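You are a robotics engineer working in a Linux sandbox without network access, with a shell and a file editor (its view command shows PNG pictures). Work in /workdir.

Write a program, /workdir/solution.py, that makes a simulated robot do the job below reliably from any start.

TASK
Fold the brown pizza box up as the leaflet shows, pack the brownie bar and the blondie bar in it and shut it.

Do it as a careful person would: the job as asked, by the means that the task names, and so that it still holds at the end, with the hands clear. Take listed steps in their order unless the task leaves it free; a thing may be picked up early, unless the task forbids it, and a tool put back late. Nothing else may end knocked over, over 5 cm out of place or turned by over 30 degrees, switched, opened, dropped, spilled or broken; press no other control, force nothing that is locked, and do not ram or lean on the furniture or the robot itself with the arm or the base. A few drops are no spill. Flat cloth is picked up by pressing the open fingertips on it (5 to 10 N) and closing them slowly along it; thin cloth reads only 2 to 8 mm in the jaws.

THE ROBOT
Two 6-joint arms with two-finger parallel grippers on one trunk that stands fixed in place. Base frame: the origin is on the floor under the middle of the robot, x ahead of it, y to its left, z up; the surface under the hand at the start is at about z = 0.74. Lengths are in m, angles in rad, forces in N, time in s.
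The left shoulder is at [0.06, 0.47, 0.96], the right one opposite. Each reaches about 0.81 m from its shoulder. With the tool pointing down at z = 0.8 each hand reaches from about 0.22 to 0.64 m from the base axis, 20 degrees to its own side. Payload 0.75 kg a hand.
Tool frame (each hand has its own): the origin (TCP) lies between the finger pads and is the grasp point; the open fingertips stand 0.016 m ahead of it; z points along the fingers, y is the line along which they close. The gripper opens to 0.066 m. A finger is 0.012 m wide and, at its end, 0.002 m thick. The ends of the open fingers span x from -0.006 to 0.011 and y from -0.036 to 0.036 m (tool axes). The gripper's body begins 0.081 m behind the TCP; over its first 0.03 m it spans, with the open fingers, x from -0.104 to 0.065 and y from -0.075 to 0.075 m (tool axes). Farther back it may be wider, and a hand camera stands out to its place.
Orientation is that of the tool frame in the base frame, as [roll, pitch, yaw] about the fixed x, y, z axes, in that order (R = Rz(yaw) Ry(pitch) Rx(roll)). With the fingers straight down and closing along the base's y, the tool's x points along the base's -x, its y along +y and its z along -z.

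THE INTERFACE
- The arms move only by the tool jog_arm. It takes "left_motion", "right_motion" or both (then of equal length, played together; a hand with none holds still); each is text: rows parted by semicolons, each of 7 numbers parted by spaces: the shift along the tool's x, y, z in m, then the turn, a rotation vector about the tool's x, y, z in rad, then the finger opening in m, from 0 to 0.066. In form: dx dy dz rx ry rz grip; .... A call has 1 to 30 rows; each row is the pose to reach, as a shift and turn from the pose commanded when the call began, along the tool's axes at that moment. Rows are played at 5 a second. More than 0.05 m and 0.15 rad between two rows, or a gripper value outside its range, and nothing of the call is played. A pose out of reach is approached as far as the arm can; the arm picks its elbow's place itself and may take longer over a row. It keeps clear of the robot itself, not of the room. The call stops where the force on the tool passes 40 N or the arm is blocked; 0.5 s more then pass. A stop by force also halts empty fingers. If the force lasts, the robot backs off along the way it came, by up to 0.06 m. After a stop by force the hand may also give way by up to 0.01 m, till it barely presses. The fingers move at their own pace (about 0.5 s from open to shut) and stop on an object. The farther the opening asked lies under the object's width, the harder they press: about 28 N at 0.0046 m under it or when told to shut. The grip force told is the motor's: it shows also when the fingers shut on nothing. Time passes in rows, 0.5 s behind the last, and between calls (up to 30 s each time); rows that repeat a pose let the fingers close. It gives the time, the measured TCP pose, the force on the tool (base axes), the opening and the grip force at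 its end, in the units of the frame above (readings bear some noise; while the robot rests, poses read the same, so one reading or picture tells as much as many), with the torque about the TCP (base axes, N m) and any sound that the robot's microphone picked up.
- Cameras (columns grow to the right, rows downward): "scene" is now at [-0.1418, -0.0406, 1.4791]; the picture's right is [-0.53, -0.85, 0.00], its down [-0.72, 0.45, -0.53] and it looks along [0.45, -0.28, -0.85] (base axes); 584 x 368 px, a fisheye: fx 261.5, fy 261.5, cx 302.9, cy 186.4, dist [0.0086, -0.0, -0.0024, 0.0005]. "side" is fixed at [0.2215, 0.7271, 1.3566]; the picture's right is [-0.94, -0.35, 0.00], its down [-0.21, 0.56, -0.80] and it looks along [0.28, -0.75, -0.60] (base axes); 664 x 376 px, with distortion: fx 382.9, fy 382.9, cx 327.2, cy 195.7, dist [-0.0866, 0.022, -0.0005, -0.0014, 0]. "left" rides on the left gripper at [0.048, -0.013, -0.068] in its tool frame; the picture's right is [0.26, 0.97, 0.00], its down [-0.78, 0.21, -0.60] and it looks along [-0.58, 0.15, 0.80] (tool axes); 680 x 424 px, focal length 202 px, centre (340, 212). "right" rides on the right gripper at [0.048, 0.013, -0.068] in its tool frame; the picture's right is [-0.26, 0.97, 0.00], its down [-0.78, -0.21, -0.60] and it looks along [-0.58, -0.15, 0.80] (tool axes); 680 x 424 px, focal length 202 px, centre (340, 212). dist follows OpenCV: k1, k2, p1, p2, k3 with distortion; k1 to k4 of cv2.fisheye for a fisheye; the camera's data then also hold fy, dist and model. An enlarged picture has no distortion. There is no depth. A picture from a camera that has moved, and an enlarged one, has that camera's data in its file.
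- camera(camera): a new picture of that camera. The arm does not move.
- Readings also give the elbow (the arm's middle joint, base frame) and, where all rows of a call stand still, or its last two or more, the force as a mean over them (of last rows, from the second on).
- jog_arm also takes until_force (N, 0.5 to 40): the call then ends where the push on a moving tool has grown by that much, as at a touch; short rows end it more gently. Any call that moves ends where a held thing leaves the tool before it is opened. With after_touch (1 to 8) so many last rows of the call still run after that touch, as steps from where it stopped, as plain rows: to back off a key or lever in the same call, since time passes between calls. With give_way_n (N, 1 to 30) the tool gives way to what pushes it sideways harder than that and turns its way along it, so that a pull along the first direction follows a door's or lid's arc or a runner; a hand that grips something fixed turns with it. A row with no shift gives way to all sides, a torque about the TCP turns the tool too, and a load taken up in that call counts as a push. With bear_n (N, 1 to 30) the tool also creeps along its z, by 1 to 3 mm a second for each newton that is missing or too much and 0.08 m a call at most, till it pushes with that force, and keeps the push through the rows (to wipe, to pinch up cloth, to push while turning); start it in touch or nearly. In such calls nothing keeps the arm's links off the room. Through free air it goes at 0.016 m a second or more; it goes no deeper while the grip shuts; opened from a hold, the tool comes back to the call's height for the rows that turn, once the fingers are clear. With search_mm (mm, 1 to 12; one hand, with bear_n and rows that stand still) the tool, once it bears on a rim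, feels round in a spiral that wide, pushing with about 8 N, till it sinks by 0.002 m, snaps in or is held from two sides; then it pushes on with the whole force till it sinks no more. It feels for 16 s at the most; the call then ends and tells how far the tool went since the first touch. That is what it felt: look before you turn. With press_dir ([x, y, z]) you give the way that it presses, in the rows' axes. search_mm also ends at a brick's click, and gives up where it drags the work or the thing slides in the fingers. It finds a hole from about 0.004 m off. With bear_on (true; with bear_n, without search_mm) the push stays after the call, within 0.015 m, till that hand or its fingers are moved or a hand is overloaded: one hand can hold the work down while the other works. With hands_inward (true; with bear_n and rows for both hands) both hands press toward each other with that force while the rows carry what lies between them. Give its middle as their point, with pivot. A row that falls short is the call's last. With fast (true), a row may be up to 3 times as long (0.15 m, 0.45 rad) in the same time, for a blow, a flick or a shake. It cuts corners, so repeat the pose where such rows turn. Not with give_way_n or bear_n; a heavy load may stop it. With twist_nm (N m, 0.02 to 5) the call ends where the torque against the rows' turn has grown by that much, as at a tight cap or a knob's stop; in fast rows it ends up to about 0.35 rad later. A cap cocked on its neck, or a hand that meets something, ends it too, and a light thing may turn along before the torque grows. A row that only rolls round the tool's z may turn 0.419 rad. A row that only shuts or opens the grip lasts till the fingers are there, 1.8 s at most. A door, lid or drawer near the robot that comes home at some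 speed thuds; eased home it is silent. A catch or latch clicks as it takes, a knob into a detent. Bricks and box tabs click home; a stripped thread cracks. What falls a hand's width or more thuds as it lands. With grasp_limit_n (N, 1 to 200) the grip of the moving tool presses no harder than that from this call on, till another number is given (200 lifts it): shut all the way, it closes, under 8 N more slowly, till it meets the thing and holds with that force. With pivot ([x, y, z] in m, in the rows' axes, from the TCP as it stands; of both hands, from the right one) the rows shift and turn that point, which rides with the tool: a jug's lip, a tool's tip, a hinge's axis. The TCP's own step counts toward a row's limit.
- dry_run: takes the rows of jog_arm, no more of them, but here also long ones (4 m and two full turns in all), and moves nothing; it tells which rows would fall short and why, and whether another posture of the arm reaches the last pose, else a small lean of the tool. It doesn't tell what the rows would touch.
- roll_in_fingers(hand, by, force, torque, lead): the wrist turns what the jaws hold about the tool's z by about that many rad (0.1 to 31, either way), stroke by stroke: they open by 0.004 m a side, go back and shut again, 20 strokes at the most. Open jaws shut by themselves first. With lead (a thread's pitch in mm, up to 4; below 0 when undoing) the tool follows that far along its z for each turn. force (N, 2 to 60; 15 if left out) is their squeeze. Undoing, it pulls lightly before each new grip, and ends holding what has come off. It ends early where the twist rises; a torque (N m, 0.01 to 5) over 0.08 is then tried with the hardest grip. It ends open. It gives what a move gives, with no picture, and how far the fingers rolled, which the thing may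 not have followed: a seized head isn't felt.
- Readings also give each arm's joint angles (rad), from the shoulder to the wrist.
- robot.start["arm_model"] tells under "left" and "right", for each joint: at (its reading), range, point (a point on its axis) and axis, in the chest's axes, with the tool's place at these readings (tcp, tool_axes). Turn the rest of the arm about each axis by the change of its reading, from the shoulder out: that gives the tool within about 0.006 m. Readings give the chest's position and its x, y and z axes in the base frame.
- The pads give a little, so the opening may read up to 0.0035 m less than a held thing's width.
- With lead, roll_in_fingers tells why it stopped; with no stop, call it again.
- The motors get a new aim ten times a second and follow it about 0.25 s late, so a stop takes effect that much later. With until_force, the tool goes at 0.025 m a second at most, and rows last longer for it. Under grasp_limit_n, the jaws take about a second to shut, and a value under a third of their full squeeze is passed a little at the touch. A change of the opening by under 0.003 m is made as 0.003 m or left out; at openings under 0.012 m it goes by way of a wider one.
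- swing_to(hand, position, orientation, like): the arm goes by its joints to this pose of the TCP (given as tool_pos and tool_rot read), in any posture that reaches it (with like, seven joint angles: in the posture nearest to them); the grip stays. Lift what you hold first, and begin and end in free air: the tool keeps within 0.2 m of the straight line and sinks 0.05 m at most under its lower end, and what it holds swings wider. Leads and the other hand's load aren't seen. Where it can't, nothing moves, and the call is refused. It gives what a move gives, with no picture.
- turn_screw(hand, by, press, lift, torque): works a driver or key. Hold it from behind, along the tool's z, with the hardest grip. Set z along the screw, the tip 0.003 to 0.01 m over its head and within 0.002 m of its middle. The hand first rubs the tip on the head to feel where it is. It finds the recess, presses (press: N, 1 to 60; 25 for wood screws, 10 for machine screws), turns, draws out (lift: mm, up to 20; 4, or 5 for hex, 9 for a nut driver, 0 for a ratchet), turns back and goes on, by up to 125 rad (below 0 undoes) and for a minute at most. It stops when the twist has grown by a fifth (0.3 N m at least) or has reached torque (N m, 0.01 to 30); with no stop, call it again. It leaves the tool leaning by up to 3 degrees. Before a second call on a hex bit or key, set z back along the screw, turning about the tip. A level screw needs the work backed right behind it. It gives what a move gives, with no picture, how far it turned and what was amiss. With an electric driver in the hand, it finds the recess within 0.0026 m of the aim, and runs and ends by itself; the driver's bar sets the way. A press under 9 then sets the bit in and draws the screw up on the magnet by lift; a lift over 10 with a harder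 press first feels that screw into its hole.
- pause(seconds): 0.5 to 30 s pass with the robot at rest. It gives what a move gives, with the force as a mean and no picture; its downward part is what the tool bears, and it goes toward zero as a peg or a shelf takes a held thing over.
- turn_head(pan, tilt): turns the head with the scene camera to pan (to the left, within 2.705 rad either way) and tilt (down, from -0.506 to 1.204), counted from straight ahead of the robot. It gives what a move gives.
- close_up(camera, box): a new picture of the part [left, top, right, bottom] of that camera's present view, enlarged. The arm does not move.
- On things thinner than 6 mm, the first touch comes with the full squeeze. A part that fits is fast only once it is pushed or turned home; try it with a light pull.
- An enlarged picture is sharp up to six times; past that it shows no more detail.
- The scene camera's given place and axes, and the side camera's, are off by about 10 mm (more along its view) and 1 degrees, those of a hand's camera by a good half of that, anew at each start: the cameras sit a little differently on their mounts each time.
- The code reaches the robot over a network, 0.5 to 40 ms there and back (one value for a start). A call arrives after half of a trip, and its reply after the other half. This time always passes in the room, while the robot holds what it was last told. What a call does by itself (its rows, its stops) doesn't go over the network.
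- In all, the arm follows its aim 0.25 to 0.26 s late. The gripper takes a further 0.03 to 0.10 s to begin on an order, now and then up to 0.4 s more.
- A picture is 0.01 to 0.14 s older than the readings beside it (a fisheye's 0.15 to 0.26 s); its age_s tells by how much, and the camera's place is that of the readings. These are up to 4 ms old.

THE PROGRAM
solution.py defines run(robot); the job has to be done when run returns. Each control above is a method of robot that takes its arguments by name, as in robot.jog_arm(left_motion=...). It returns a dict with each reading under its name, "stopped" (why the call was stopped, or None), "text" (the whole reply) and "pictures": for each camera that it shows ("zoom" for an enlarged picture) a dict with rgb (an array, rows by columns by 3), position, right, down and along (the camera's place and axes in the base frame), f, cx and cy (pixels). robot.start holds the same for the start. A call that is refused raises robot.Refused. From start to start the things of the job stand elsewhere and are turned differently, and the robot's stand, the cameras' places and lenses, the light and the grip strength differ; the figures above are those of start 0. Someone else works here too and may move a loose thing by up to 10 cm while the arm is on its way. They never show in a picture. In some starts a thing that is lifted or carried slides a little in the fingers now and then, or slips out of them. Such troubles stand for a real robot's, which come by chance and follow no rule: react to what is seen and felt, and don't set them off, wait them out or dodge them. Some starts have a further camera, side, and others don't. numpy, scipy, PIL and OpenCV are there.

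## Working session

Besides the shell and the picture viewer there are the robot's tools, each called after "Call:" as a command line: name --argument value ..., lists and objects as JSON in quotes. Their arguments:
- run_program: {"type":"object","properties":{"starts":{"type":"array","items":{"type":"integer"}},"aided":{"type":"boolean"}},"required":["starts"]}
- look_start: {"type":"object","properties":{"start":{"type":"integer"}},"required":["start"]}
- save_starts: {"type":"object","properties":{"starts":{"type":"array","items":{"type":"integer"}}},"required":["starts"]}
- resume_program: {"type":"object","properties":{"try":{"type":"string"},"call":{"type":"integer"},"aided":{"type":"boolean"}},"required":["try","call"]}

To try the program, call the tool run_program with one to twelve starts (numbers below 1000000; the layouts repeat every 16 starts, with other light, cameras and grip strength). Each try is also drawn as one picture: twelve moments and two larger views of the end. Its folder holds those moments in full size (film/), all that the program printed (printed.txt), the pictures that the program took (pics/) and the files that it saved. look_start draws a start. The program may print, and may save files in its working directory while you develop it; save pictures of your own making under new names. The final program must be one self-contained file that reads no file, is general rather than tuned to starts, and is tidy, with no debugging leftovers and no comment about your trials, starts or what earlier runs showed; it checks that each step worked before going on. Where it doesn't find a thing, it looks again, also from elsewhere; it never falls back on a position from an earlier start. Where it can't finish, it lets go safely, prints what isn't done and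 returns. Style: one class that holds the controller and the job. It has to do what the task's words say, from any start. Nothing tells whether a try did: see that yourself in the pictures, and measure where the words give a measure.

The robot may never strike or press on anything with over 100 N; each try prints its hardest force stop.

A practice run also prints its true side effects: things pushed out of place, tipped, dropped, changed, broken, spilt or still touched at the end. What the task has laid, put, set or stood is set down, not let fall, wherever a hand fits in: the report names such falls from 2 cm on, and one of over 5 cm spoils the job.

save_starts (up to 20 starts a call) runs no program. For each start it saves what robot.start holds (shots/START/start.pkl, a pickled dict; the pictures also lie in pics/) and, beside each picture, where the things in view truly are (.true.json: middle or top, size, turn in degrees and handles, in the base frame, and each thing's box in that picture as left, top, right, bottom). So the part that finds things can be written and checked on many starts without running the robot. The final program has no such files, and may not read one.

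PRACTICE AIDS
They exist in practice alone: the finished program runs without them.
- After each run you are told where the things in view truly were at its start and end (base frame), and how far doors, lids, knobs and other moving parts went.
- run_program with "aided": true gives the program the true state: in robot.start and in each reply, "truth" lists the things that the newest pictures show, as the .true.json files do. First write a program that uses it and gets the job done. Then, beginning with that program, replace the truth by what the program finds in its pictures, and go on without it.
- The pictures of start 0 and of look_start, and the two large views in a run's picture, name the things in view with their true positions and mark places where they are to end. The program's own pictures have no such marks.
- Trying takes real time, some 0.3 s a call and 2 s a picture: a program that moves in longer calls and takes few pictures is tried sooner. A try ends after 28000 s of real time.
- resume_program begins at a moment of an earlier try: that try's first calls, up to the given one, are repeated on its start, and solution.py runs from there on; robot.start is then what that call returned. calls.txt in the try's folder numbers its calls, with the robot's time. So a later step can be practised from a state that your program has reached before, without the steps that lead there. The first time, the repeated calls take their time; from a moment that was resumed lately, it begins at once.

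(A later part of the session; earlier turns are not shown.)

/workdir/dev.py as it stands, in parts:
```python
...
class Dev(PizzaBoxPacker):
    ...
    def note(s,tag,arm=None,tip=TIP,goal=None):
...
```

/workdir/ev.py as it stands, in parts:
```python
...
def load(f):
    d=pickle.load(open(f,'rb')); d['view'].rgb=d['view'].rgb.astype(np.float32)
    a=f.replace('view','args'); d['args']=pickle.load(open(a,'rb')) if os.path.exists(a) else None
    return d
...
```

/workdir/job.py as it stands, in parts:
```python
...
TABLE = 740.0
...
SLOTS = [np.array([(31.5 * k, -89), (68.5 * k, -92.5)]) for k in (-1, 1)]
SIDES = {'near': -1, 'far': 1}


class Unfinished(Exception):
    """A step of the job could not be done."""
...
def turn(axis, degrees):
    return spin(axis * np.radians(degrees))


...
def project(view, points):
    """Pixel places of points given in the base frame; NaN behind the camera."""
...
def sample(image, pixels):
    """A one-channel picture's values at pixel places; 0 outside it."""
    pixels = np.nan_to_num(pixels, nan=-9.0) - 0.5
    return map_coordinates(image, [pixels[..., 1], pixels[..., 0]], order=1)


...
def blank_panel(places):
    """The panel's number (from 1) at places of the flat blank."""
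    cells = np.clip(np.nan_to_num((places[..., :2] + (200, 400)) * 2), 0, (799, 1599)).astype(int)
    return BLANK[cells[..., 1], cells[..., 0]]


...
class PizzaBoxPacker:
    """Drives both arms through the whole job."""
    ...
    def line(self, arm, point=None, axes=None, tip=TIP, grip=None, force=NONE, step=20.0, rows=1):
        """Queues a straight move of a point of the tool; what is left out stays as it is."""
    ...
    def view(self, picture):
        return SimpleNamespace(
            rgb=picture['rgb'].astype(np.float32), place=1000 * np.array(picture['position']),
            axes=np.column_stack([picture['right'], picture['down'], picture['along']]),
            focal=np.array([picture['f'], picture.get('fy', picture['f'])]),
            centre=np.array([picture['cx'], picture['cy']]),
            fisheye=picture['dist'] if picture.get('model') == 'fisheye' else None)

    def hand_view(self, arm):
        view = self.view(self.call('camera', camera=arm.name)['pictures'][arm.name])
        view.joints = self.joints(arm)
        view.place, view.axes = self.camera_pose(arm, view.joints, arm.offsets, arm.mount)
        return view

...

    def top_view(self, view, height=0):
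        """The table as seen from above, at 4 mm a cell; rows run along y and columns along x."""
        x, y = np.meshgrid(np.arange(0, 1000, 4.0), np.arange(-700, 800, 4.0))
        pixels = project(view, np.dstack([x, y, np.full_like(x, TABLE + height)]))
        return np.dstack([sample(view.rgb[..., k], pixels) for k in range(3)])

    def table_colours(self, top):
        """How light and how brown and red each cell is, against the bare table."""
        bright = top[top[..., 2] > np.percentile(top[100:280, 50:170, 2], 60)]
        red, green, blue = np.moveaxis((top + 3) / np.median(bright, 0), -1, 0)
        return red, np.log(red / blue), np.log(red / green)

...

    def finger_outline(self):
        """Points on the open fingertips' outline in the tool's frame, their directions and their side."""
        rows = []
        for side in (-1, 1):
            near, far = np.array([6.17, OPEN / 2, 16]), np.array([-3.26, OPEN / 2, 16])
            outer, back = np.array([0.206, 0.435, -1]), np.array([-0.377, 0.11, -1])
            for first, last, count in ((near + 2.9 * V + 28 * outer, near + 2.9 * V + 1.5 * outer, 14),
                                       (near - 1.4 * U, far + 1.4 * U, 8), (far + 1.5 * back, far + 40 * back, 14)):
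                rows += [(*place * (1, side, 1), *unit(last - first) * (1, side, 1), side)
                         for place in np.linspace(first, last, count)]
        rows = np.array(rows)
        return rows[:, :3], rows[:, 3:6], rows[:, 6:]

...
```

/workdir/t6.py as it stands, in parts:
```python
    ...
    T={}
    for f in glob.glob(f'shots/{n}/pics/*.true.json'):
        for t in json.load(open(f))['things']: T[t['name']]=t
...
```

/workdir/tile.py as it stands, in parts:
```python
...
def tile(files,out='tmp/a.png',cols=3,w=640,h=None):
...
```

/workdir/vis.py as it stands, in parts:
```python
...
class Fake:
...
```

```bash
cd /workdir; cat dev.py mock.py solution.py srch.py ev.py; cat show.py vis.py tile.py
```

```text
"""dev harness: truth, checkpoints"""
import pickle,sys,time,os,traceback
from job import *
np.set_printoptions(precision=1,suppress=True,linewidth=220)
def nm(n):
    n=n.replace('brown pizza box ','').replace('left','near').replace('right','far').replace('lid wing','wing').replace('lid flap','flap')
    return {'front wall':'front','wall top':'top','inner wall':'inner','back wall':'back'}.get(n,n)
SHORT=lambda n:''.join(w[0] for w in n.split()).upper() if ' ' in n else n
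class Dev(PizzaBoxPacker):
    d=np.zeros(3)
    def __init__(s,robot,state=None):
        s.mock=(type(robot).__name__=='Mock'); s.n=0; s.truth={}; s.shots=[]; s.shown={}
        super().__init__(robot); s.absorb(robot.start)
        if state:
            s.__dict__.update(pickle.load(open('/workdir/runs/'+state+'.pkl','rb'))); s.shown={}; s.absorb(robot.start); s.mock=(type(robot).__name__=='Mock')
            if s.mock:
                for a in s.arms: robot.put(a.name,a.sent)
                s.reading=robot.st
            s.n0=s.n
    def resync(s):
        for a in s.arms: a.aim=s.joints(a); a.sent=a.aim-JOINT_SAG; a.force=NONE; a.grip=1000*s.reading[a.name+'_grip_width']
        if not s.mock: s.angles.update(s.true_angles())
    def absorb(s,r):
        for t in r.get('truth') or []: s.truth[nm(t['name'])]=t
    def call(s,control,**a):
        s.n+=1; r=super().call(control,**a); s.absorb(r)
        if r.get('stopped'): print('STOPPED',r['stopped'])
        for l in r.get('text','').split('\n'):
            if l and ('lick' in l or 'thud' in l or 'eard' in l or 'ound' in l.replace('round','')): print('SOUND',l,[k for k in r if 'left' not in k and 'right' not in k])
        if control=='jog_arm' and ('short' in r.get('text','') or 'clear' in r.get('text','')): print('TEXT',[l for l in r['text'].split('\n') if 'short' in l or 'clear' in l])
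        return r
    def save(s,name):
        print('CHECKPOINT',name,'call',s.n,'t',s.reading['clock'],flush=True)
        pickle.dump({k:v for k,v in s.__dict__.items() if k not in('robot','reading','shots')},open(name+'.pkl','wb'))
    def true_box(s):
        t=s.truth['brown pizza box']; y=t['yaw']; a=None
        for n in('back','front'):
            if n in s.truth and a is None:
                ax=s.truth[n]['axis']; a=np.degrees(np.arctan2(ax[1],ax[0])); a=(a+90)%180-90
        y=y+90*np.round((a-y)/90)
        if abs(a-y)<.6: y=a
        return np.array([t['centre'][0]*1000,t['centre'][1]*1000,y])
    def true_angles(s): return {n:s.truth[n]['now'] for n in PANELS if n in s.truth and 'now' in s.truth[n]}
    def hand_view(s,arm):
        v=super().hand_view(arm)
        if s.truth:
            w=SimpleNamespace(**v.__dict__); w.rgb=v.rgb.astype(np.uint8)
            pickle.dump(dict(view=w,arm=arm.name,box=s.true_box(),angles=s.true_angles(),est=s.box.copy(),est_angles=dict(s.angles),truth=dict(s.truth),offsets=arm.offsets,mount=arm.mount),open(f'view{s.n:03d}.pkl','wb'))
        return v
    def fit(s,view,box,angles,spreads,reaches):
        if s.mock: return SimpleNamespace(view=view,box=s.box,angles=s.angles,good=np.ones(len(PANELS))*20,expected=np.ones(len(PANELS))*20,sure=True,score=1,doubt={k:1 for k in PANELS})
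        return super().fit(view,box,angles,spreads,reaches)
    def queue(s,arm,joints,grip,force):
        super().queue(arm,joints,grip,force)
        if s.mock:
            from mock import cloud
            from scipy.spatial import cKDTree
            G=np.stack(np.meshgrid(np.arange(-142,143,6.),np.arange(-204,376,6.),[0.]),-1).reshape(-1,3); k=blank_panel(G).astype(int)-1; G,k=G[k>=0],k[k>=0]
            A,S=panel_poses(s.box,s.angles); P=np.einsum('nij,nj->ni',A[k],G)+S[k]
            d,i=cKDTree(P).query(cloud(joints+arm.offsets,arm.sign,grip,False)); j=d.argmin()
            if d[j]<12: print('WARN box',arm.name,list(PANELS)[k[i[j]]].replace(' ','_'),round(d[j]),s.robot.calls+1)
    def find_fingers(s,*a):
        if not s.mock: return super().find_fingers(*a)
    def interpret(s,view,ranges,slack):
        if s.mock:
            seen=s.__dict__.setdefault('mseen',set()); s.angles.update({k:(lo+hi)/2 if lo or k in seen else 0 for k,(lo,hi) in ranges.items()}); seen|=set(ranges)
        return super().interpret(view,ranges,slack)
    def note_fit(s,view,fit,ranges,slack):
        if not s.mock: pickle.dump((ranges,slack),open(f'args{s.n:03d}.pkl','wb'))
        o=[f'  fit#{s.n} {fit.good.sum():.0f}/{fit.expected.sum():.0f}','' if fit.sure else 'UNSURE','dbox',fit.box-s.box]
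        if s.truth:
            A=s.true_angles(); o+=['true-fit',s.true_box()-fit.box,' '.join(f'{SHORT(k)}:{fit.angles[k]:.0f}/{A[k]:.0f}' for k in A if abs(fit.angles[k]-A[k])>2.5 or abs(fit.angles[k]-s.angles[k])>1)]
        print(*o,flush=True)
    def note(s,tag,arm=None,tip=TIP,goal=None):
        o=[tag]
        if arm is not None:
            p=s.pose(arm,tip)[0]; o+=[p] if goal is None else ['err',p-goal]
        if s.truth:
            A=s.true_angles(); o.append(' '.join(f'{SHORT(k)}={v:.0f}' for k,v in A.items() if abs(v-s.shown.get(k,0))>1.5))
            s.shown.update({k:v for k,v in A.items() if abs(v-s.shown.get(k,0))>1.5})
            d=s.true_box()-s.box
            if abs(d-s.d).max()>1.0: o+=['BOX',d]; s.d=d
            if s.truth['brown pizza box'].get('tilt'): o+=['TILT',s.truth['brown pizza box']['tilt']]
        print(*o,flush=True)
"""kinematic dry run of solution.py: python3 mock.py START [STATE]"""
import sys,pickle,runpy,json,glob
from job import *
def cloud(q,sg,g=66,fingers=True):
    P,R,_=forward(q,sg)
    def bx(lo,hi,st=14): return np.stack(np.meshgrid(*[np.linspace(a,b,int((b-a)/st)+2) for a,b in zip(lo,hi)]),-1).reshape(-1,3)
    pts=[bx((-104,-22,-135),(0,22,-81)),bx((-35,-75,-135),(35,75,-81)),bx((-25,-30,-200),(25,30,-135)),bx((35,-28 if sg>0 else -2,-100),(66,2 if sg>0 else 28,-64))]
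    if fingers: pts+=[np.array([((6.2+.206*t if x>0 else -3.3-.377*t),k*(g/2+y*(2.9+t*.435)),16-t) for t in range(0,97,6) for x in(-1,1) for y in(0,1)]) for k in(-1,1)]
    return np.vstack(pts)@R.T+P
class Mock:
    mock=True
    class Refused(Exception): pass
    def __init__(s,n):
        s.start=pickle.load(open(f'/workdir/shots/{n%16}/start.pkl','rb'))
        s.start['truth']=[t for f in glob.glob(f'/workdir/shots/{n%16}/pics/*.true.json') for t in json.load(open(f))['things']]
        s.st=dict(s.start); s.t=0; s.cmd={}; s.calls=0
    def put(s,h,q,g=None):
        sg=1 if h=='left' else -1
        s.cmd[h]=q; P,Q,_=forward(q+JOINT_SAG,sg); s.st=dict(s.st)
        s.st[h+'_tool_pos']=P/1000; s.st[h+'_tool_rot']=Rotation.from_matrix(Q).as_euler('xyz'); s.st[h+'_joint angles']=np.insert(q+JOINT_SAG,2,0)
        if g is not None: s.st[h+'_grip_width']=g
    def jog_arm(s,**k):
        s.calls+=1; path={}
        for h,sg in(('left',1),('right',-1)):
            if h+'_motion' not in k: continue
            q=s.cmd.get(h,np.delete(s.st[h+'_joint angles'],2)-JOINT_SAG); p,R,_=forward(q,sg); pr=np.zeros(7)
            rows=k[h+'_motion'].split(';')
            for row in rows:
                x=np.array(row.split(),float)
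                assert np.linalg.norm(x[:3]-pr[:3])<.05 and np.linalg.norm(spin_of(spin(pr[3:6]).T@spin(x[3:6])))<.15,'row too long'
                pr=x; P,Q=p+R@x[:3]*1000,R@spin(x[3:6]); q2=inverse(P,Q,sg,q)
                if abs(q2-q).max()>.3: print('FAST JOINT',h,np.round(q2-q,2),s.calls)
                if abs(q2[4])<.25 or q2[2]<.4: print('WARN posture',h,np.round(q2,2),s.calls)
                q=q2; path.setdefault(h,[]).append((q+JOINT_SAG,x[6]*1000))
            s.put(h,q,x[6])
        from scipy.spatial import cKDTree
        worst=999; plate=999
        for i in range(len(rows)):
            C=[cloud(*((path[h][i][0],sg,path[h][i][1]) if h in path else (np.delete(s.st[h+'_joint angles'],2),sg,s.st[h+'_grip_width']*1000))) for h,sg in(('left',1),('right',-1))]
            worst=min(worst,cKDTree(C[0]).query(C[1])[0].min()); A=np.vstack(C)
            plate=min(plate,np.hypot(np.maximum(A[:,0]-180,0),np.maximum(A[:,2]-833,0)).min())
        if worst<25: print('WARN hands',round(worst),s.calls)
        if plate<15: print('WARN plate',round(plate),s.calls)
        s.t+=len(rows)*.2+.5; s.st['clock']=s.t; s.st['stopped']=None; return s.st
    def __getattr__(s,n):
        def f(**k):
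            s.t+=k.get('seconds',0); s.calls+=1; return s.st
        return f
if __name__=='__main__':
    import io,contextlib,os
    m=Mock(int(sys.argv[1])); f=io.StringIO(); os.chdir('/workdir/tmp')
    try:
        with contextlib.redirect_stdout(f): runpy.run_path('/workdir/solution.py')['run'](m)
    finally: print(*list({(l[:12],l.split()[-1]):l for l in f.getvalue().split('\n') if 'FAST' in l or 'WARN' in l}.values())[:14],'time %.0f calls %d'%(m.t,m.calls),sep='\n')
import sys; sys.path.insert(0,'/workdir')
from dev import *
def run(robot):
    J=Dev(robot,'035_start4/lid_pried')
    J.raise_back()
    J.note('done'); J.save('back')
    if J.mock: J.angles.update(back=52,lid=3,flap=5)
    else: J.angles.update(J.true_angles())
    J.fold_wing('near',138)
    J.fold_wing('far',138)
    J.note('done'); J.save('wings')
from vis import *
from mock import cloud
from scipy.spatial import cKDTree
import itertools
J=PizzaBoxPacker(Fake(4)); J.box=np.array([400,0,0.])
G=np.stack(np.meshgrid(np.arange(-142,143,3.),np.arange(-204,376,3.),[0.]),-1).reshape(-1,3); K=blank_panel(G).astype(int)-1
names=list(PANELS)
def panels(ns,angles={}):
    A,S=panel_poses(J.box,{**J.angles,**angles}); return np.vstack([G[K==names.index(n)]@A[names.index(n)].T+S[names.index(n)] for n in ns])
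def Q(arm,p,ax,near=np.array([0,0,0,0,1.5,0])): return J.solve(arm,np.array(p,float)-ax@TIP,ax,near=near)
def plate(C): return np.hypot(np.maximum(C[:,0]-180,0),np.maximum(C[:,2]-833,0)).min()
J.angles.update(front=90,top=90,inner=90); J.angles.update({k:90 for k in J.angles if 'front ear' in k or 'side' in k})
"""python3 ev.py RUN [n..] : rerun interpret on dumped views; draws the listed ones"""
from vis import *
def load(f):
    d=pickle.load(open(f,'rb')); d['view'].rgb=d['view'].rgb.astype(np.float32)
    a=f.replace('view','args'); d['args']=pickle.load(open(a,'rb')) if os.path.exists(a) else None
    return d
if __name__=='__main__':
  run=glob.glob(f'/workdir/runs/{sys.argv[1]}*')[0]; ims=[]; J=PizzaBoxPacker(Fake(0))
  R=eval(os.environ.get('R','None'))
  for f in sorted(glob.glob(run+'/view*.pkl')):
    n=int(f[-7:-4])
    if sys.argv[2:] and str(n) not in sys.argv[2:]: continue
    d=load(f)
    if not(R or d['args']): continue
    J.box=d['est']; J.angles=dict(d['est_angles']); t=time.time()
    rg,sl=(R,5) if R else d['args']
    fit=J.interpret(d['view'],rg or {},sl); A=d['angles']
    print(n,d['arm'],f'{fit.good.sum()}/{fit.expected.sum()}',fit.sure,d['box']-fit.box,' '.join(f'{SHORT(k)}:{fit.angles[k]:.0f}±{fit.doubt.get(k,0):.1f}/{A[k]:.0f}' for k in A if abs(fit.angles[k]-A[k])>2.5 or k in (rg or {})),'%.1fs'%(time.time()-t))
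    if sys.argv[2:]: im=draw(J,fit.view,fit.box,fit.angles); cv2.putText(im,str(n),(10,40),0,1.2,(0,0,255),2); ims.append(im)
  if ims: tile(ims,cols=min(2,len(ims)),w=900,h=560)
"""python3 show.py RUN n n n ... : overlay of fits on dumped views (camera fit from truth)"""
from vis import *
run=glob.glob(f'/workdir/runs/{sys.argv[1]}*')[0]; ims=[]
J=PizzaBoxPacker(Fake(0))
for n in sys.argv[2:]:
    d=pickle.load(open(f'{run}/view{int(n):03d}.pkl','rb')); v=d['view']; v.rgb=v.rgb.astype(np.float32)
    J.box=d['box']; J.angles.update(d['angles'])
    f=J.fit(v,J.box,J.angles,{'box':(0,0,0),'camera':(15,3)},(30,20,12,6,3,2)); print(n,f.good.sum(),f.expected.sum(),f.view.place-v.place)
    im=draw(J,f.view,f.box,f.angles); cv2.putText(im,n,(10,40),0,1.2,(0,0,255),2); ims.append(im)
tile(ims,cols=min(2,len(ims)),w=900,h=560)
from dev import *
from tile import tile
import glob
class Fake:
    def __init__(s,n=8): s.start=pickle.load(open(f'/workdir/shots/{n}/start.pkl','rb'))
def draw(J,view,box,angles,reach=2,k=2):
    im=cv2.resize(view.rgb.astype(np.uint8)[:,:,::-1],None,fx=k,fy=k,interpolation=cv2.INTER_CUBIC)
    e=J.match_edges(view,box,angles,reach); A,S=panel_poses(box,angles)
    P=project(view,np.einsum('nij,nj->ni',A[e.panel],e.place)+S[e.panel])
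    for p,q,sc in zip(P,e.seen,e.scale):
        if np.isfinite(p).all(): cv2.circle(im,tuple(int(x) for x in p*k),2,(255,0,0) if np.linalg.norm(p-q)*sc<1.2 else (0,0,255),-1)
    return im
import sys,cv2,numpy as np,os
def tile(files,out='tmp/a.png',cols=3,w=640,h=None):
    ims=[]
    for f in files:
        im=cv2.imread(f) if isinstance(f,str) else f
        hh=h or int(w*0.62)
        k=min(w/im.shape[1],hh/im.shape[0])
        im=cv2.resize(im,None,fx=k,fy=k,interpolation=cv2.INTER_AREA if k<1 else cv2.INTER_CUBIC)
        c=np.zeros((hh,w,3),np.uint8); c[:min(hh,im.shape[0]),:min(w,im.shape[1])]=im[:hh,:w]
        if isinstance(f,str): cv2.putText(c,os.path.basename(f)[:-4],(4,16),0,.55,(0,0,255),2)
        ims.append(c)
    while len(ims)%cols: ims.append(ims[0]*0)
    cv2.imwrite(out,np.vstack([np.hstack(ims[i:i+cols]) for i in range(0,len(ims),cols)]))
if __name__=='__main__':
    tile(sys.argv[3:],cols=int(sys.argv[1]),w=int(sys.argv[2]))
```

```bash
cd /workdir; ls runs/036_start4 runs/036_start4/film; cat runs/036_start4/printed.txt | tail -30; tail -3 runs/036_start4/calls.txt; ls start0/pics
```

```text
runs/036_start4:
args194.pkl
args196.pkl
args201.pkl
args203.pkl
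args208.pkl
back.pkl
calls.txt
film
film.png
pics
printed.txt
solution.py
view194.pkl
view196.pkl
view201.pkl
view203.pkl
view208.pkl
wings.pkl

runs/036_start4/film:
00_389s.png
01_410s.png
02_410s.png
03_433s.png
04_433s.png
05_458s.png
06_458s.png
07_486s.png
08_486s.png
09_513s.png
10_513s.png
11_518s.png
pinched [ -1.2 335.6  38. ] front=90 top=89 inner=90 lid=7 flap=42 FS=90 FFE=90 FBE=87 NS=90 NFE=90 NBE=86
back 0 err [-1.2 -5.8  1.2] 
back 30 err [-4.7 -7.6  1.1] back=27 lid=13 flap=19
back 60 err [-5.9  0.2 -4.4] back=58 lid=10 flap=3 NBE=88 BOX [-3.4 -0.4  1.2]
back 90 err [-3.4  2.9 -2.5] back=88 flap=-17 FBE=90
held [ -3.4  68.7 251. ] 
  fit#194 370/392  dbox [-0.9 -1.1  0.8] true-fit [-2.5 -0.3  0.4] front:90/90 inner:86/90 back:27/30 lid:15/12 flap:3/3 FS:93/90 FFE:88/90 FW:1/0 NBE:90/87 NW:0/0
done back=30 lid=12 flap=3 FBE=87 NBE=87
CHECKPOINT back call 194 t 474.0
  fit#196 214/302  dbox [ 3.  -2.4  0.2] true-fit [-5.6  2.5  0.2] back:26/30 lid:15/12 FS:91/90
peak err [-3.7  1.1 -1.6] lid=11 flap=-22 NW=137 BOX [-6.5  3.1 -0.3]
  fit#201 252/293  dbox [-5.   0.9 -0.7] true-fit [-1.5  2.2  0.4] back:26/30 lid:11/8 flap:-0/-4 FBE:84/87 FW:1/0 NW:80/79
  fit#203 66/108  dbox [ 2.4 -0.6  0.3] true-fit [-4.3  3.2  0. ] back:27/30 lid:9/8 flap:-0/-4 FS:91/90
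peak err [-2.6 -3.3  2.1] back=33 lid=2 flap=-14 FW=136 NW=79 BOX [-5.   3.4  0. ]
  fit#208 172/238  dbox [-1.   1.5  1.3] true-fit [-4.   1.9 -1.3] back:31/29 lid:2/7 flap:1/-4 FS:87/90 FBE:87/87 FW:67/79 NS:93/90
done back=29 lid=7 flap=-4 FW=79 BOX [-4.2  1.8 -1.3]
CHECKPOINT wings call 208 t 518.0
206 513.5 s pause
207 518.0 s jog_arm
208 518.1 s camera
000_left.json
000_left.png
000_right.json
000_right.png
000_scene.json
000_scene.png
000_side.json
000_side.png
```

View /workdir/runs/036_start4/film.png

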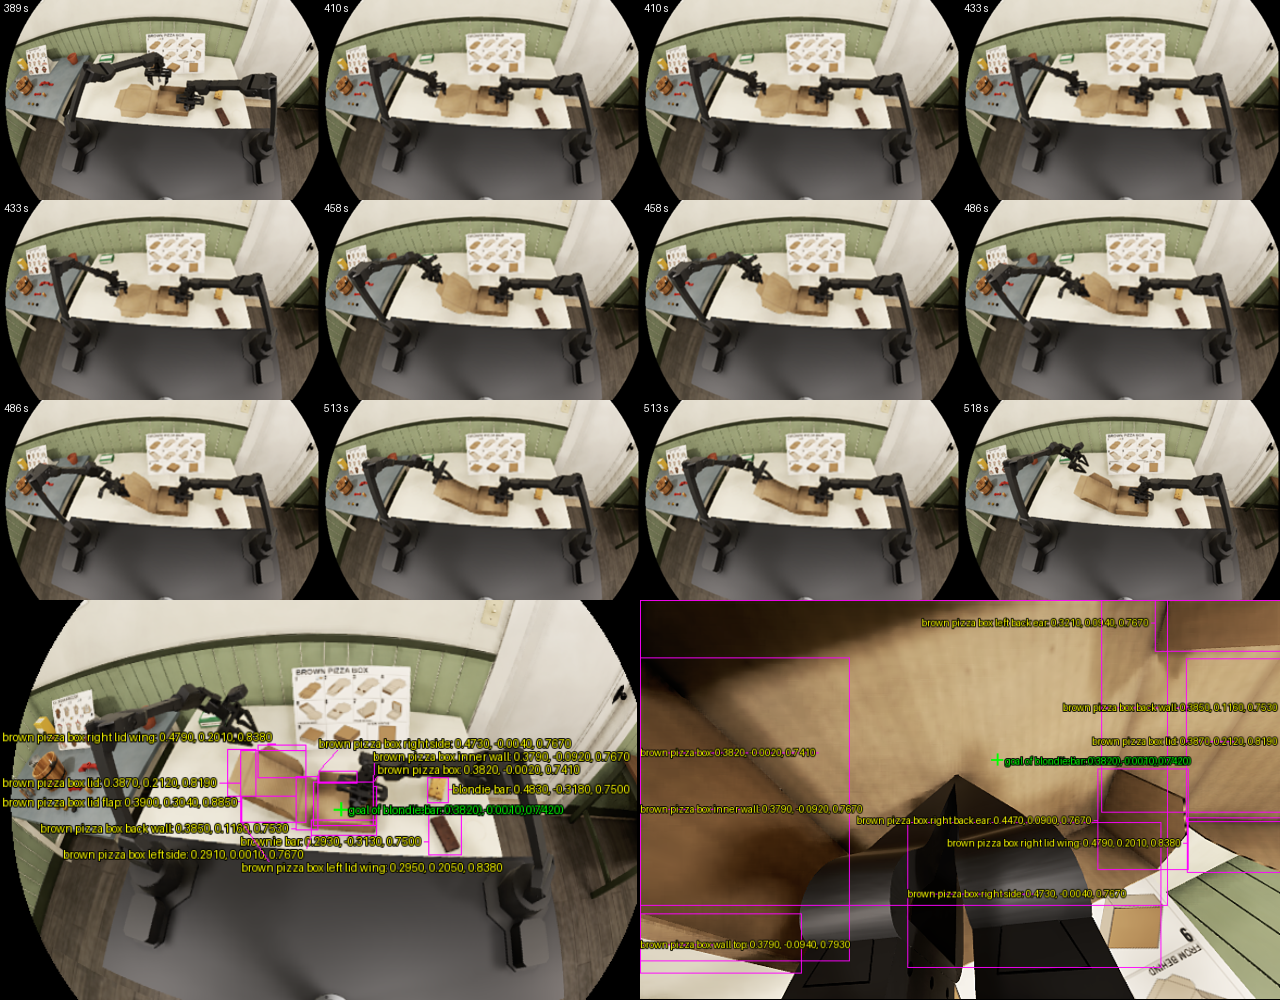

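```bash
cd /workdir; python3 -c "
import json,glob
for f in glob.glob('shots/4/pics/*scene.true.json'):
    for t in json.load(open(f))['things']: print(json.dumps(t)[:420])
" | cut -c1-420 | grep -v -E 'ear|side|wing' 
```

```text
{"name": "brown pizza box", "centre": [0.343, -0.025, 0.741], "size": [0.182, 0.189, 0.002], "yaw": -17.0, "tilt": 0, "foot_top_z": [0.74, 0.742], "box": [202, 113, 262, 172]}
{"name": "brownie bar", "centre": [0.293, -0.313, 0.75], "size": [0.121, 0.051, 0.02], "yaw": 20.0, "tilt": 0, "foot_top_z": [0.74, 0.76], "box": [295, 100, 333, 130]}
{"name": "blondie bar", "centre": [0.483, -0.318, 0.75], "size": [0.121, 0.051, 0.02], "yaw": -19.0, "tilt": 0, "foot_top_z": [0.74, 0.76], "box": [280, 66, 299, 93]}
{"name": "brown pizza box front wall", "centre": [0.308, -0.14, 0.741], "moves": "turns", "axis": [-0.96, 0.29, 0.0], "pivot": [0.315, -0.115, 0.741], "now": -0.0, "shut_open": [90.0, 0.0], "box": [253, 110, 278, 160]}
{"name": "brown pizza box wall top", "centre": [0.3, -0.168, 0.741], "moves": "turns", "axis": [-0.96, 0.29, 0.0], "pivot": [0.3, -0.165, 0.741], "now": -0.0, "shut_open": [90.0, 0.0], "box": [269, 110, 279, 152]}
{"name": "brown pizza box back wall", "centre": [0.378, 0.091, 0.741], "moves": "turns", "axis": [0.96, -0.29, 0.0], "pivot": [0.37, 0.066, 0.741], "now": -0.0, "shut_open": [90.0, 0.0], "box": [187, 126, 206, 176]}
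{"name": "brown pizza box inner wall", "centre": [0.291, -0.194, 0.741], "handles": [[0.286, -0.211, 0.741]], "moves": "turns", "axis": [-0.96, 0.29, 0.0], "pivot": [0.299, -0.17, 0.741], "now": -0.0, "shut_open": [90.0, 0.0], "box": [270, 109, 294, 152]}
{"name": "brown pizza box lid", "centre": [0.412, 0.203, 0.741], "moves": "turns", "axis": [0.96, -0.29, 0.0], "pivot": [0.385, 0.115, 0.741], "now": 0.0, "shut_open": [90.0, 0.0], "box": [143, 130, 191, 186]}
```

```bash
cd /workdir; cat > t7.py <<'E'
from vis import *
import json
ims=[]
for n in range(16):
    J=PizzaBoxPacker(Fake(n)); v=J.view(J.robot.start['pictures']['scene'])
    t=J.top_view(v,15)  # rows y, cols x
    im=np.ascontiguousarray(t[40:330,30:200].transpose(1,0,2)[::-1,::-1,::-1].astype(np.uint8))
    cv2.putText(im,str(n),(4,16),0,.6,(0,0,255),2); ims.append(im)
tile(ims,cols=4,w=435,h=255)
E
python3 t7.py
```

```text
(no output)
```

View /workdir/tmp/a.png

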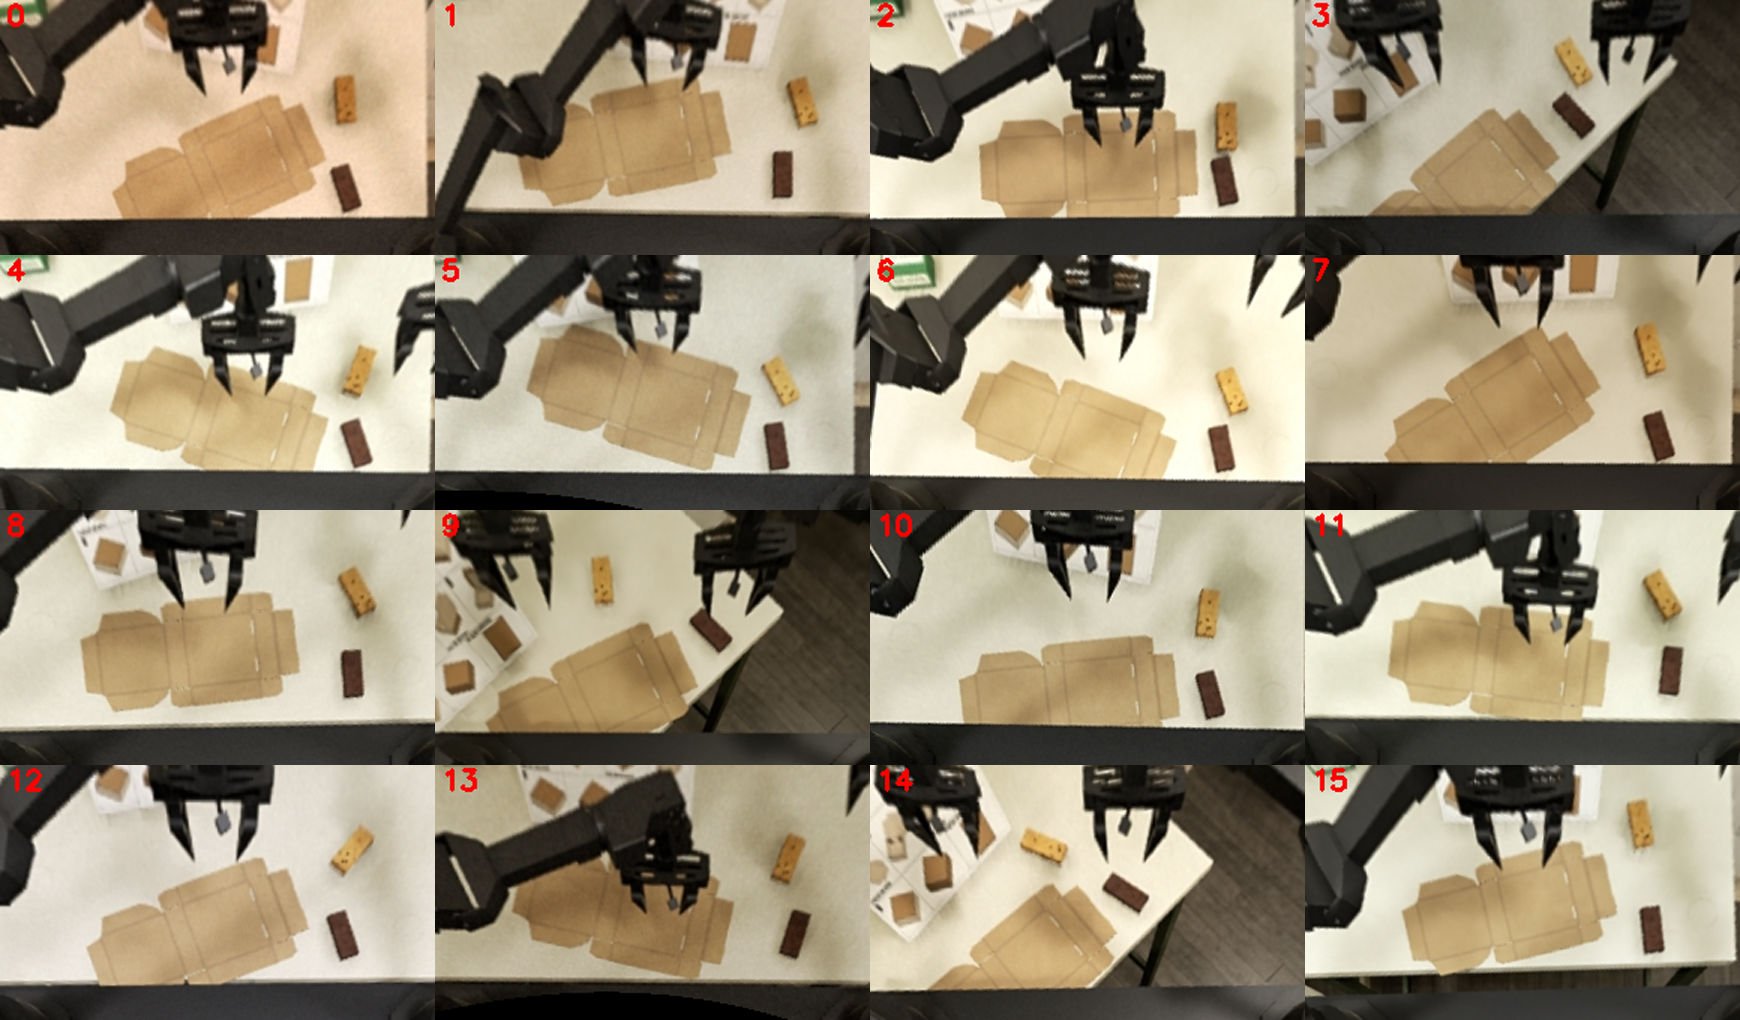

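```bash
cd /workdir; cat > t8.py <<'E'
from vis import *
import json
ims=[]
for n in (3,9,14):
    J=PizzaBoxPacker(Fake(n))
    row=[]
    for cam in ('scene','left'):
        v=J.view(J.robot.start['pictures'][cam])
        y,x=np.meshgrid(np.arange(750,-450,-2.),np.arange(850,50,-2.))
        px=project(v,np.dstack([x,y,np.full_like(x,740)]))
        im=np.ascontiguousarray(np.dstack([sample(v.rgb[...,k],px) for k in (2,1,0)]).astype(np.uint8))
        for X in range(100,850,100): cv2.line(im,(0,(850-X)//2),(600,(850-X)//2),(255,100,0),1); cv2.putText(im,str(X),(0,(850-X)//2),0,.4,(0,0,255),1)
        for Y in range(-400,750,100): cv2.line(im,((750-Y)//2,0),((750-Y)//2,400),(255,100,0),1); cv2.putText(im,str(Y),((750-Y)//2,12),0,.4,(0,0,255),1)
        row.append(im)
    ims+=row
    seen=set()
    for f in glob.glob(f'shots/{n}/pics/*.true.json'):
        for t in json.load(open(f))['things']:
            if 'axis' not in t and t['name'] not in seen: seen.add(t['name']); print(n,t['name'],t.get('centre'),t.get('size'),t.get('yaw'))
tile([ims[0],ims[1],ims[2],ims[3],ims[4],ims[5]],cols=2,w=660,h=440)
E
python3 t8.py
```

```text
3 brown pizza box [0.314, 0.155, 0.741] [0.182, 0.189, 0.002] 40.0
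3 brownie bar [0.482, -0.091, 0.75] [0.121, 0.051, 0.02] 43.0
3 brown pizza box inside None [0.156, 0.156] 40.0
3 blondie bar [0.623, -0.092, 0.75] [0.121, 0.051, 0.02] 31.0
9 brown pizza box [0.344, 0.151, 0.741] [0.182, 0.189, 0.002] 25.0
9 brownie bar [0.497, -0.1, 0.75] [0.121, 0.051, 0.02] 44.0
9 brown pizza box inside None [0.156, 0.156] 25.0
9 blondie bar [0.635, 0.196, 0.75] [0.121, 0.051, 0.02] 5.0
14 brown pizza box [0.31, 0.174, 0.741] [0.182, 0.189, 0.002] 39.0
14 brownie bar [0.471, -0.06, 0.75] [0.121, 0.051, 0.02] 56.0
14 brown pizza box inside None [0.156, 0.156] 39.0
14 blondie bar [0.6, 0.16, 0.75] [0.121, 0.051, 0.02] 66.0
14 leaflet [0.569, 0.463, 0.873] [0.42, 0.193, 0.265] -43.0
```

View /workdir/tmp/a.png

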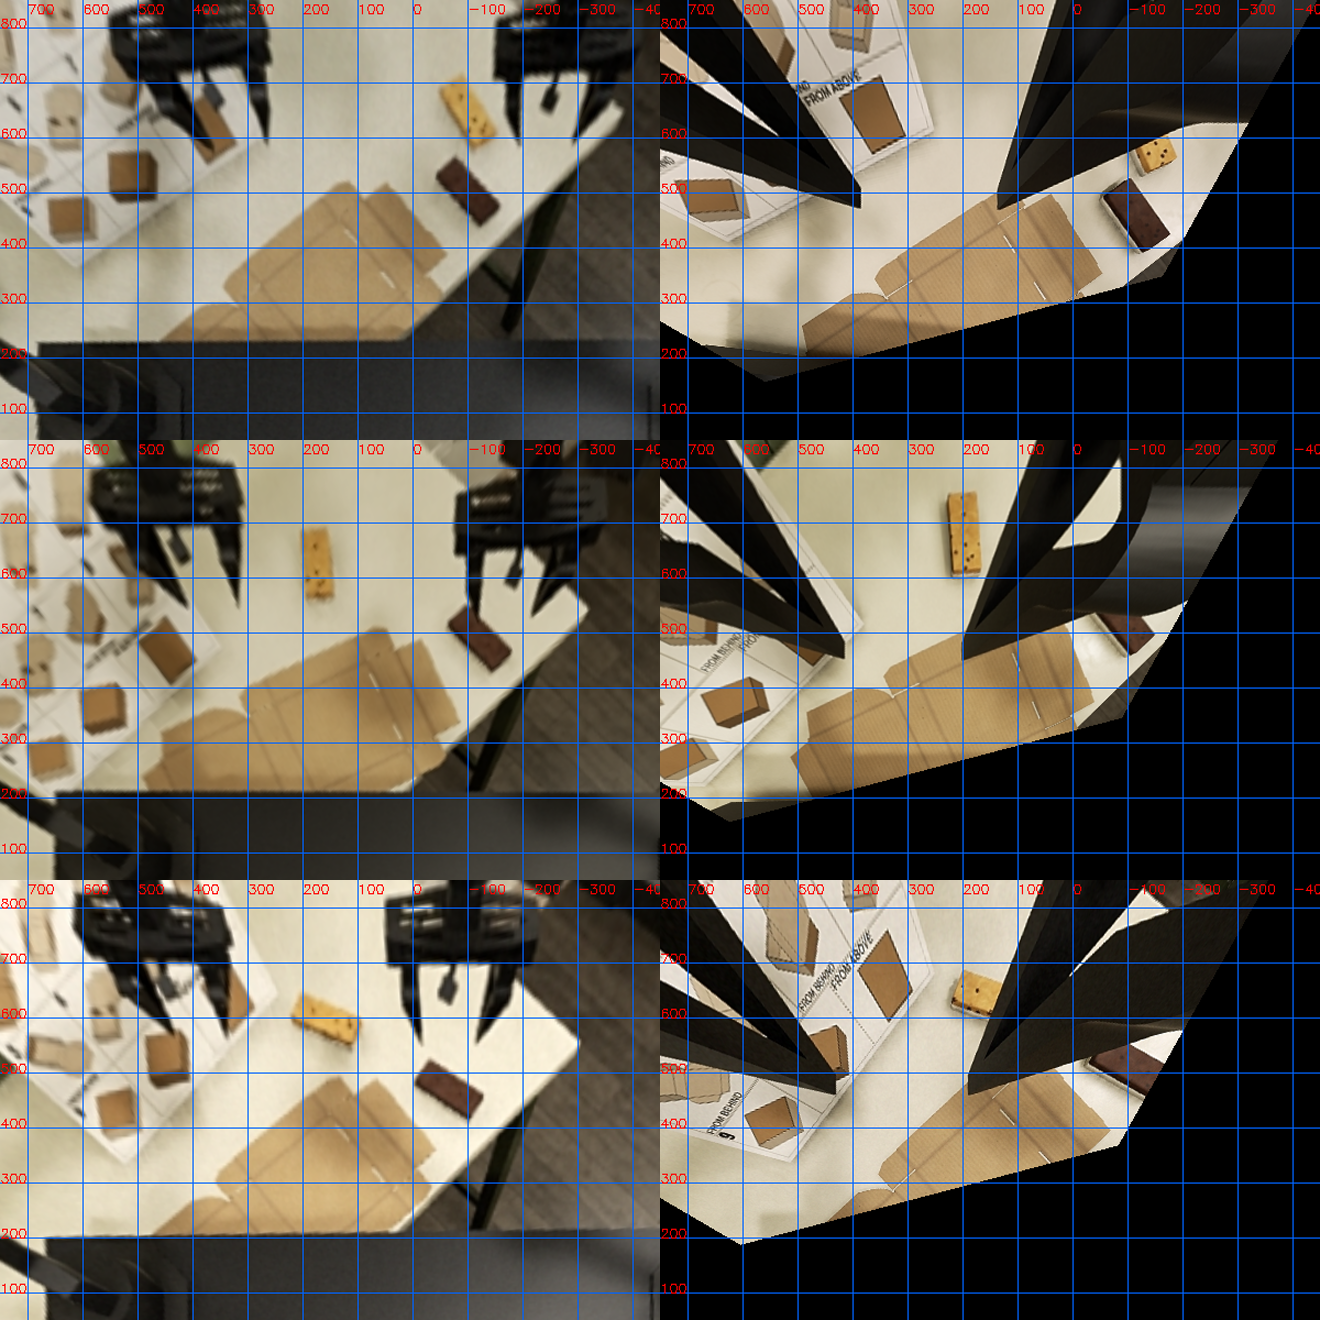

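```bash
cd /workdir
cat > t9.py <<'E'
from vis import *
import json
for n in range(16):
    J=PizzaBoxPacker(Fake(n)); v=J.view(J.robot.start['pictures']['scene'])
    L=np.dstack(J.table_colours(J.top_view(v,20)))
    T={t['name']:t for f in glob.glob(f'shots/{n}/pics/*.true.json') for t in json.load(open(f))['things']}
    o=[]
    for k in ('brownie bar','blondie bar','brown pizza box'):
        c=np.array(T[k]['centre'])*1000; i,j=int((c[1]+700)/4),int(c[0]/4)
        P=L[i-9:i+10,j-9:j+10].reshape(-1,3); P=P[P[:,1]>np.percentile(P[:,1],70)] if 'brownie' not in k else P[P[:,0]<np.percentile(P[:,0],30)]
        o.append(np.round(np.median(P,0)*100).astype(int))
    print(n,*o)
E
python3 t9.py
```

```text
0 [38 62 39] [ 75 102  33] [83 45 16]
1 [39 62 39] [79 94 30] [90 40 14]
2 [35 59 40] [76 95 32] [75 48 20]
3 [31 62 40] [94 72 20] [90 38 14]
4 [45 54 37] [84 89 26] [87 38 13]
5 [40 55 37] [97 68 18] [87 40 15]
6 [44 62 38] [93 77 20] [85 44 14]
7 [37 69 42] [83 85 25] [85 46 17]
8 [35 62 39] [75 94 30] [86 40 14]
9 [35 67 40] [90 85 24] [85 45 16]
10 [35 58 38] [84 86 26] [80 43 15]
11 [37 56 35] [70 88 27] [85 41 14]
12 [38 55 38] [88 79 22] [82 41 15]
13 [29 87 50] [83 97 33] [76 51 21]
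14 [39 58 37] [93 76 21] [85 41 14]
15 [37 58 37] [86 88 27] [88 39 14]
```

```bash
cd /workdir; cat > t10.py <<'E'
from vis import *
for f in sorted(glob.glob('runs/0[23]*_start4/view*.pkl'))[::6]+sorted(glob.glob('runs/019*/view*.pkl'))[::2]:
    d=pickle.load(open(f,'rb')); r=d['view'].rgb.reshape(-1,3).astype(float)
    print(f[5:8],f[-7:-4],d['arm'],np.median(r[r[:,2]>np.percentile(r[:,2],90)],0),r.mean().round(), end=' | ')
E
python3 t10.py
```

```text
020 044 right [255. 250. 234.] 117.0 | 021 044 right [255. 246. 230.] 107.0 | 022 044 right [255. 246. 230.] 107.0 | 022 071 left [228. 241. 240.] 121.0 | 024 068 right [255. 252. 237.] 109.0 | 025 044 left [223. 235. 231.] 136.0 | 025 077 right [255. 253. 239.] 126.0 | 026 068 left [233. 246. 245.] 128.0 | 027 088 right [249. 236. 220.] 137.0 | 032 147 left [220. 232. 228.] 129.0 | 032 178 left [234. 247. 243.] 153.0 | 034 163 left [235. 247. 241.] 148.0 | 036 194 left [222. 234. 230.] 130.0 | 019 006 left [233. 245. 240.] 133.0 | 019 010 left [231. 245. 245.] 149.0 | 019 014 left [219. 231. 230.] 124.0 | 019 019 right [250. 238. 227.] 132.0 | 019 023 right [252. 239. 225.] 121.0 | 019 027 right [255. 255. 247.] 155.0 | 019 039 left [234. 248. 247.] 142.0 | 
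```

```bash
cd /workdir; python3 - <<'E'
s=open('job.py').read()
a=s.index('    def top_view(self'); b=s.index('    def finger_outline')
s=s[:a]+'''    def from_above(self, view, height, centre, span, cell):
        """A level square of a view, rows along y and columns along x: its places, and how light, how
        yellow and how red they are against the bare table."""
        places = np.dstack(np.meshgrid(*[np.arange(-span, span + 0.1, cell)] * 2)) + centre[:2]
        pixels = project(view, np.dstack([places, np.full(places.shape[:2], TABLE + height)]))
        white = np.median(view.rgb[view.rgb[..., 2] >= np.percentile(view.rgb[..., 2], 85)], 0)
        red, green, blue = ((sample(view.rgb[..., k], pixels) + 3) / white[k] for k in range(3))
        return SimpleNamespace(places=places, cell=cell, light=red, yellow=np.log(green / blue), red=np.log(red / green))

    def best_cover(self, top, evidence, shape, radius, yaws):
        """The score, and the place and turn, at which a shape covers the evidence best."""
        cells = int(radius / top.cell)
        grid = np.dstack(np.meshgrid(*[np.arange(-cells, cells + 1) * top.cell] * 2))
        padded = cv2.copyMakeBorder(np.float32(evidence), *[cells] * 4, cv2.BORDER_CONSTANT)
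        found = []
        for yaw in yaws:
            weights = np.float32(shape(grid @ turn(Z, yaw)[:2, :2]))
            _, score, _, (column, row) = cv2.minMaxLoc(cv2.matchTemplate(padded, weights, cv2.TM_CCORR))
            found.append((score / weights[weights > 0].sum(), *top.places[row, column], yaw))
        score, *place = max(found)
        return score, np.array(place)

    def find_blank(self, view):
        """The place and turn at which the flat blank best covers what is brown in a view."""
        top = self.from_above(view, 0, WORK, 600, 4)
        evidence = np.clip((top.yellow + top.red - 0.25) * 6, -1, 1) * (top.light > 0.38)
        score, box = self.best_cover(top, evidence, lambda places: blank_panel(places) > 0, 400, range(-90, 91, 2))
        return box if score > 0.3 else None

    def find_bar(self, view, name, centre, span, cell):
        """The place and turn of a bar near a centre in a view, or None."""
        def shape(places):
            beyond = (abs(places) - BAR[:2] / 2).max(-1)
            return np.clip(0.5 - beyond / cell, 0, 1) * 2 - (beyond < 14)

        top = self.from_above(view, BAR[2], centre, span, cell)
        if name == 'brownie':
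            evidence = (top.light > 0.12) & (top.light < 0.55) & (top.red > 0.22) & (top.red > top.yellow)
        else:
            evidence = (top.light > 0.5) & (top.yellow > 0.42) & (top.yellow > 1.3 * top.red)
        score, place = self.best_cover(top, evidence, shape, 85, np.arange(-90, 90, cell))
        self.note(f'{name} {score:.2f} {place}')
        return place if score > 0.5 else None

'''+s[b:]
s=s.replace('''SIDES = {'near': -1, 'far': 1}
''','''SIDES = {'near': -1, 'far': 1}
WORK = np.array([400.0, 0, 0])
BAR = np.array([121.0, 51, 20])
''')
open('job.py','w').write(s)
E
cat > t9.py <<'E'
from vis import *
import json
PizzaBoxPacker.note=lambda s,t:print(t.split()[1],end=' ')
for n in range(16):
    J=PizzaBoxPacker(Fake(n)); v=J.view(J.robot.start['pictures']['scene'])
    T={t['name']:t for f in glob.glob(f'shots/{n}/pics/*.true.json') for t in json.load(open(f))['things']}
    tr=lambda k:np.array([*np.array(T[k]['centre'][:2])*1000,T[k]['yaw']])
    o=[J.find_blank(v)-tr('brown pizza box')]
    for k in ('brownie','blondie'):
        p=J.find_bar(v,k,WORK,600,4); o.append(None if p is None else p-tr(k+' bar'))
    print(n,*o)
E
time python3 t9.py
```

```text
0.89 0.96 0 [ -3. -17.   1.] [ -5. -13.   1.] [ -6. -10.  -1.]
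0.86 0.96 1 [14. -2.  0.] [ 0.  4. -3.] [-1.  3. -4.]
0.95 0.95 2 [5. 3. 0.] [ 3. -2. -1.] [ 5. -5.  1.]
0.86 0.86 3 [ 6. -7.  0.] [ 2. -9. -1.] [ 1. -4. -1.]
0.92 0.89 4 [  5. -19.  -1.] [ -1. -19.  -2.] [  1. -22.   1.]
0.91 0.91 5 [16. 17.  0.] [0. 9. 1.] [3. 8. 1.]
0.89 0.92 6 [-27.  -9.  -2.] [-30.  -1.  -2.] [-35.   1.   1.]
0.96 0.96 7 [36. -3.  0.] [ 21. -10.   0.] [ 27. -10.  -2.]
0.95 0.94 8 [5. 4. 0.] [10.  2. -1.] [8. 7. 3.]
0.81 0.84 9 [-20. -19.   1.] [-25. -20.  -2.] [-31. -24.  -3.]
0.89 0.95 10 [ 3. 14. -1.] [-6. 10. -1.] [-9. 11.  0.]
0.90 0.93 11 [22. -2. -2.] [13. -9.  3.] [ 17. -10.  -1.]
0.93 0.88 12 [0. 9. 0.] [-1.  1.  0.] [0. 5. 3.]
0.66 0.91 13 [4. 5. 0.] [-7.  4. -1.] [-7.  7. -1.]
0.88 0.87 14 [-18.  -6.   1.] [-19.  -4.   2.] [-28.  -8.   0.]
0.90 0.91 15 [-17. -18.   2.] [-10. -14.   1.] [-20. -12.   1.]
real	0m9.339s
user	0m8.946s
sys	0m0.269s
```

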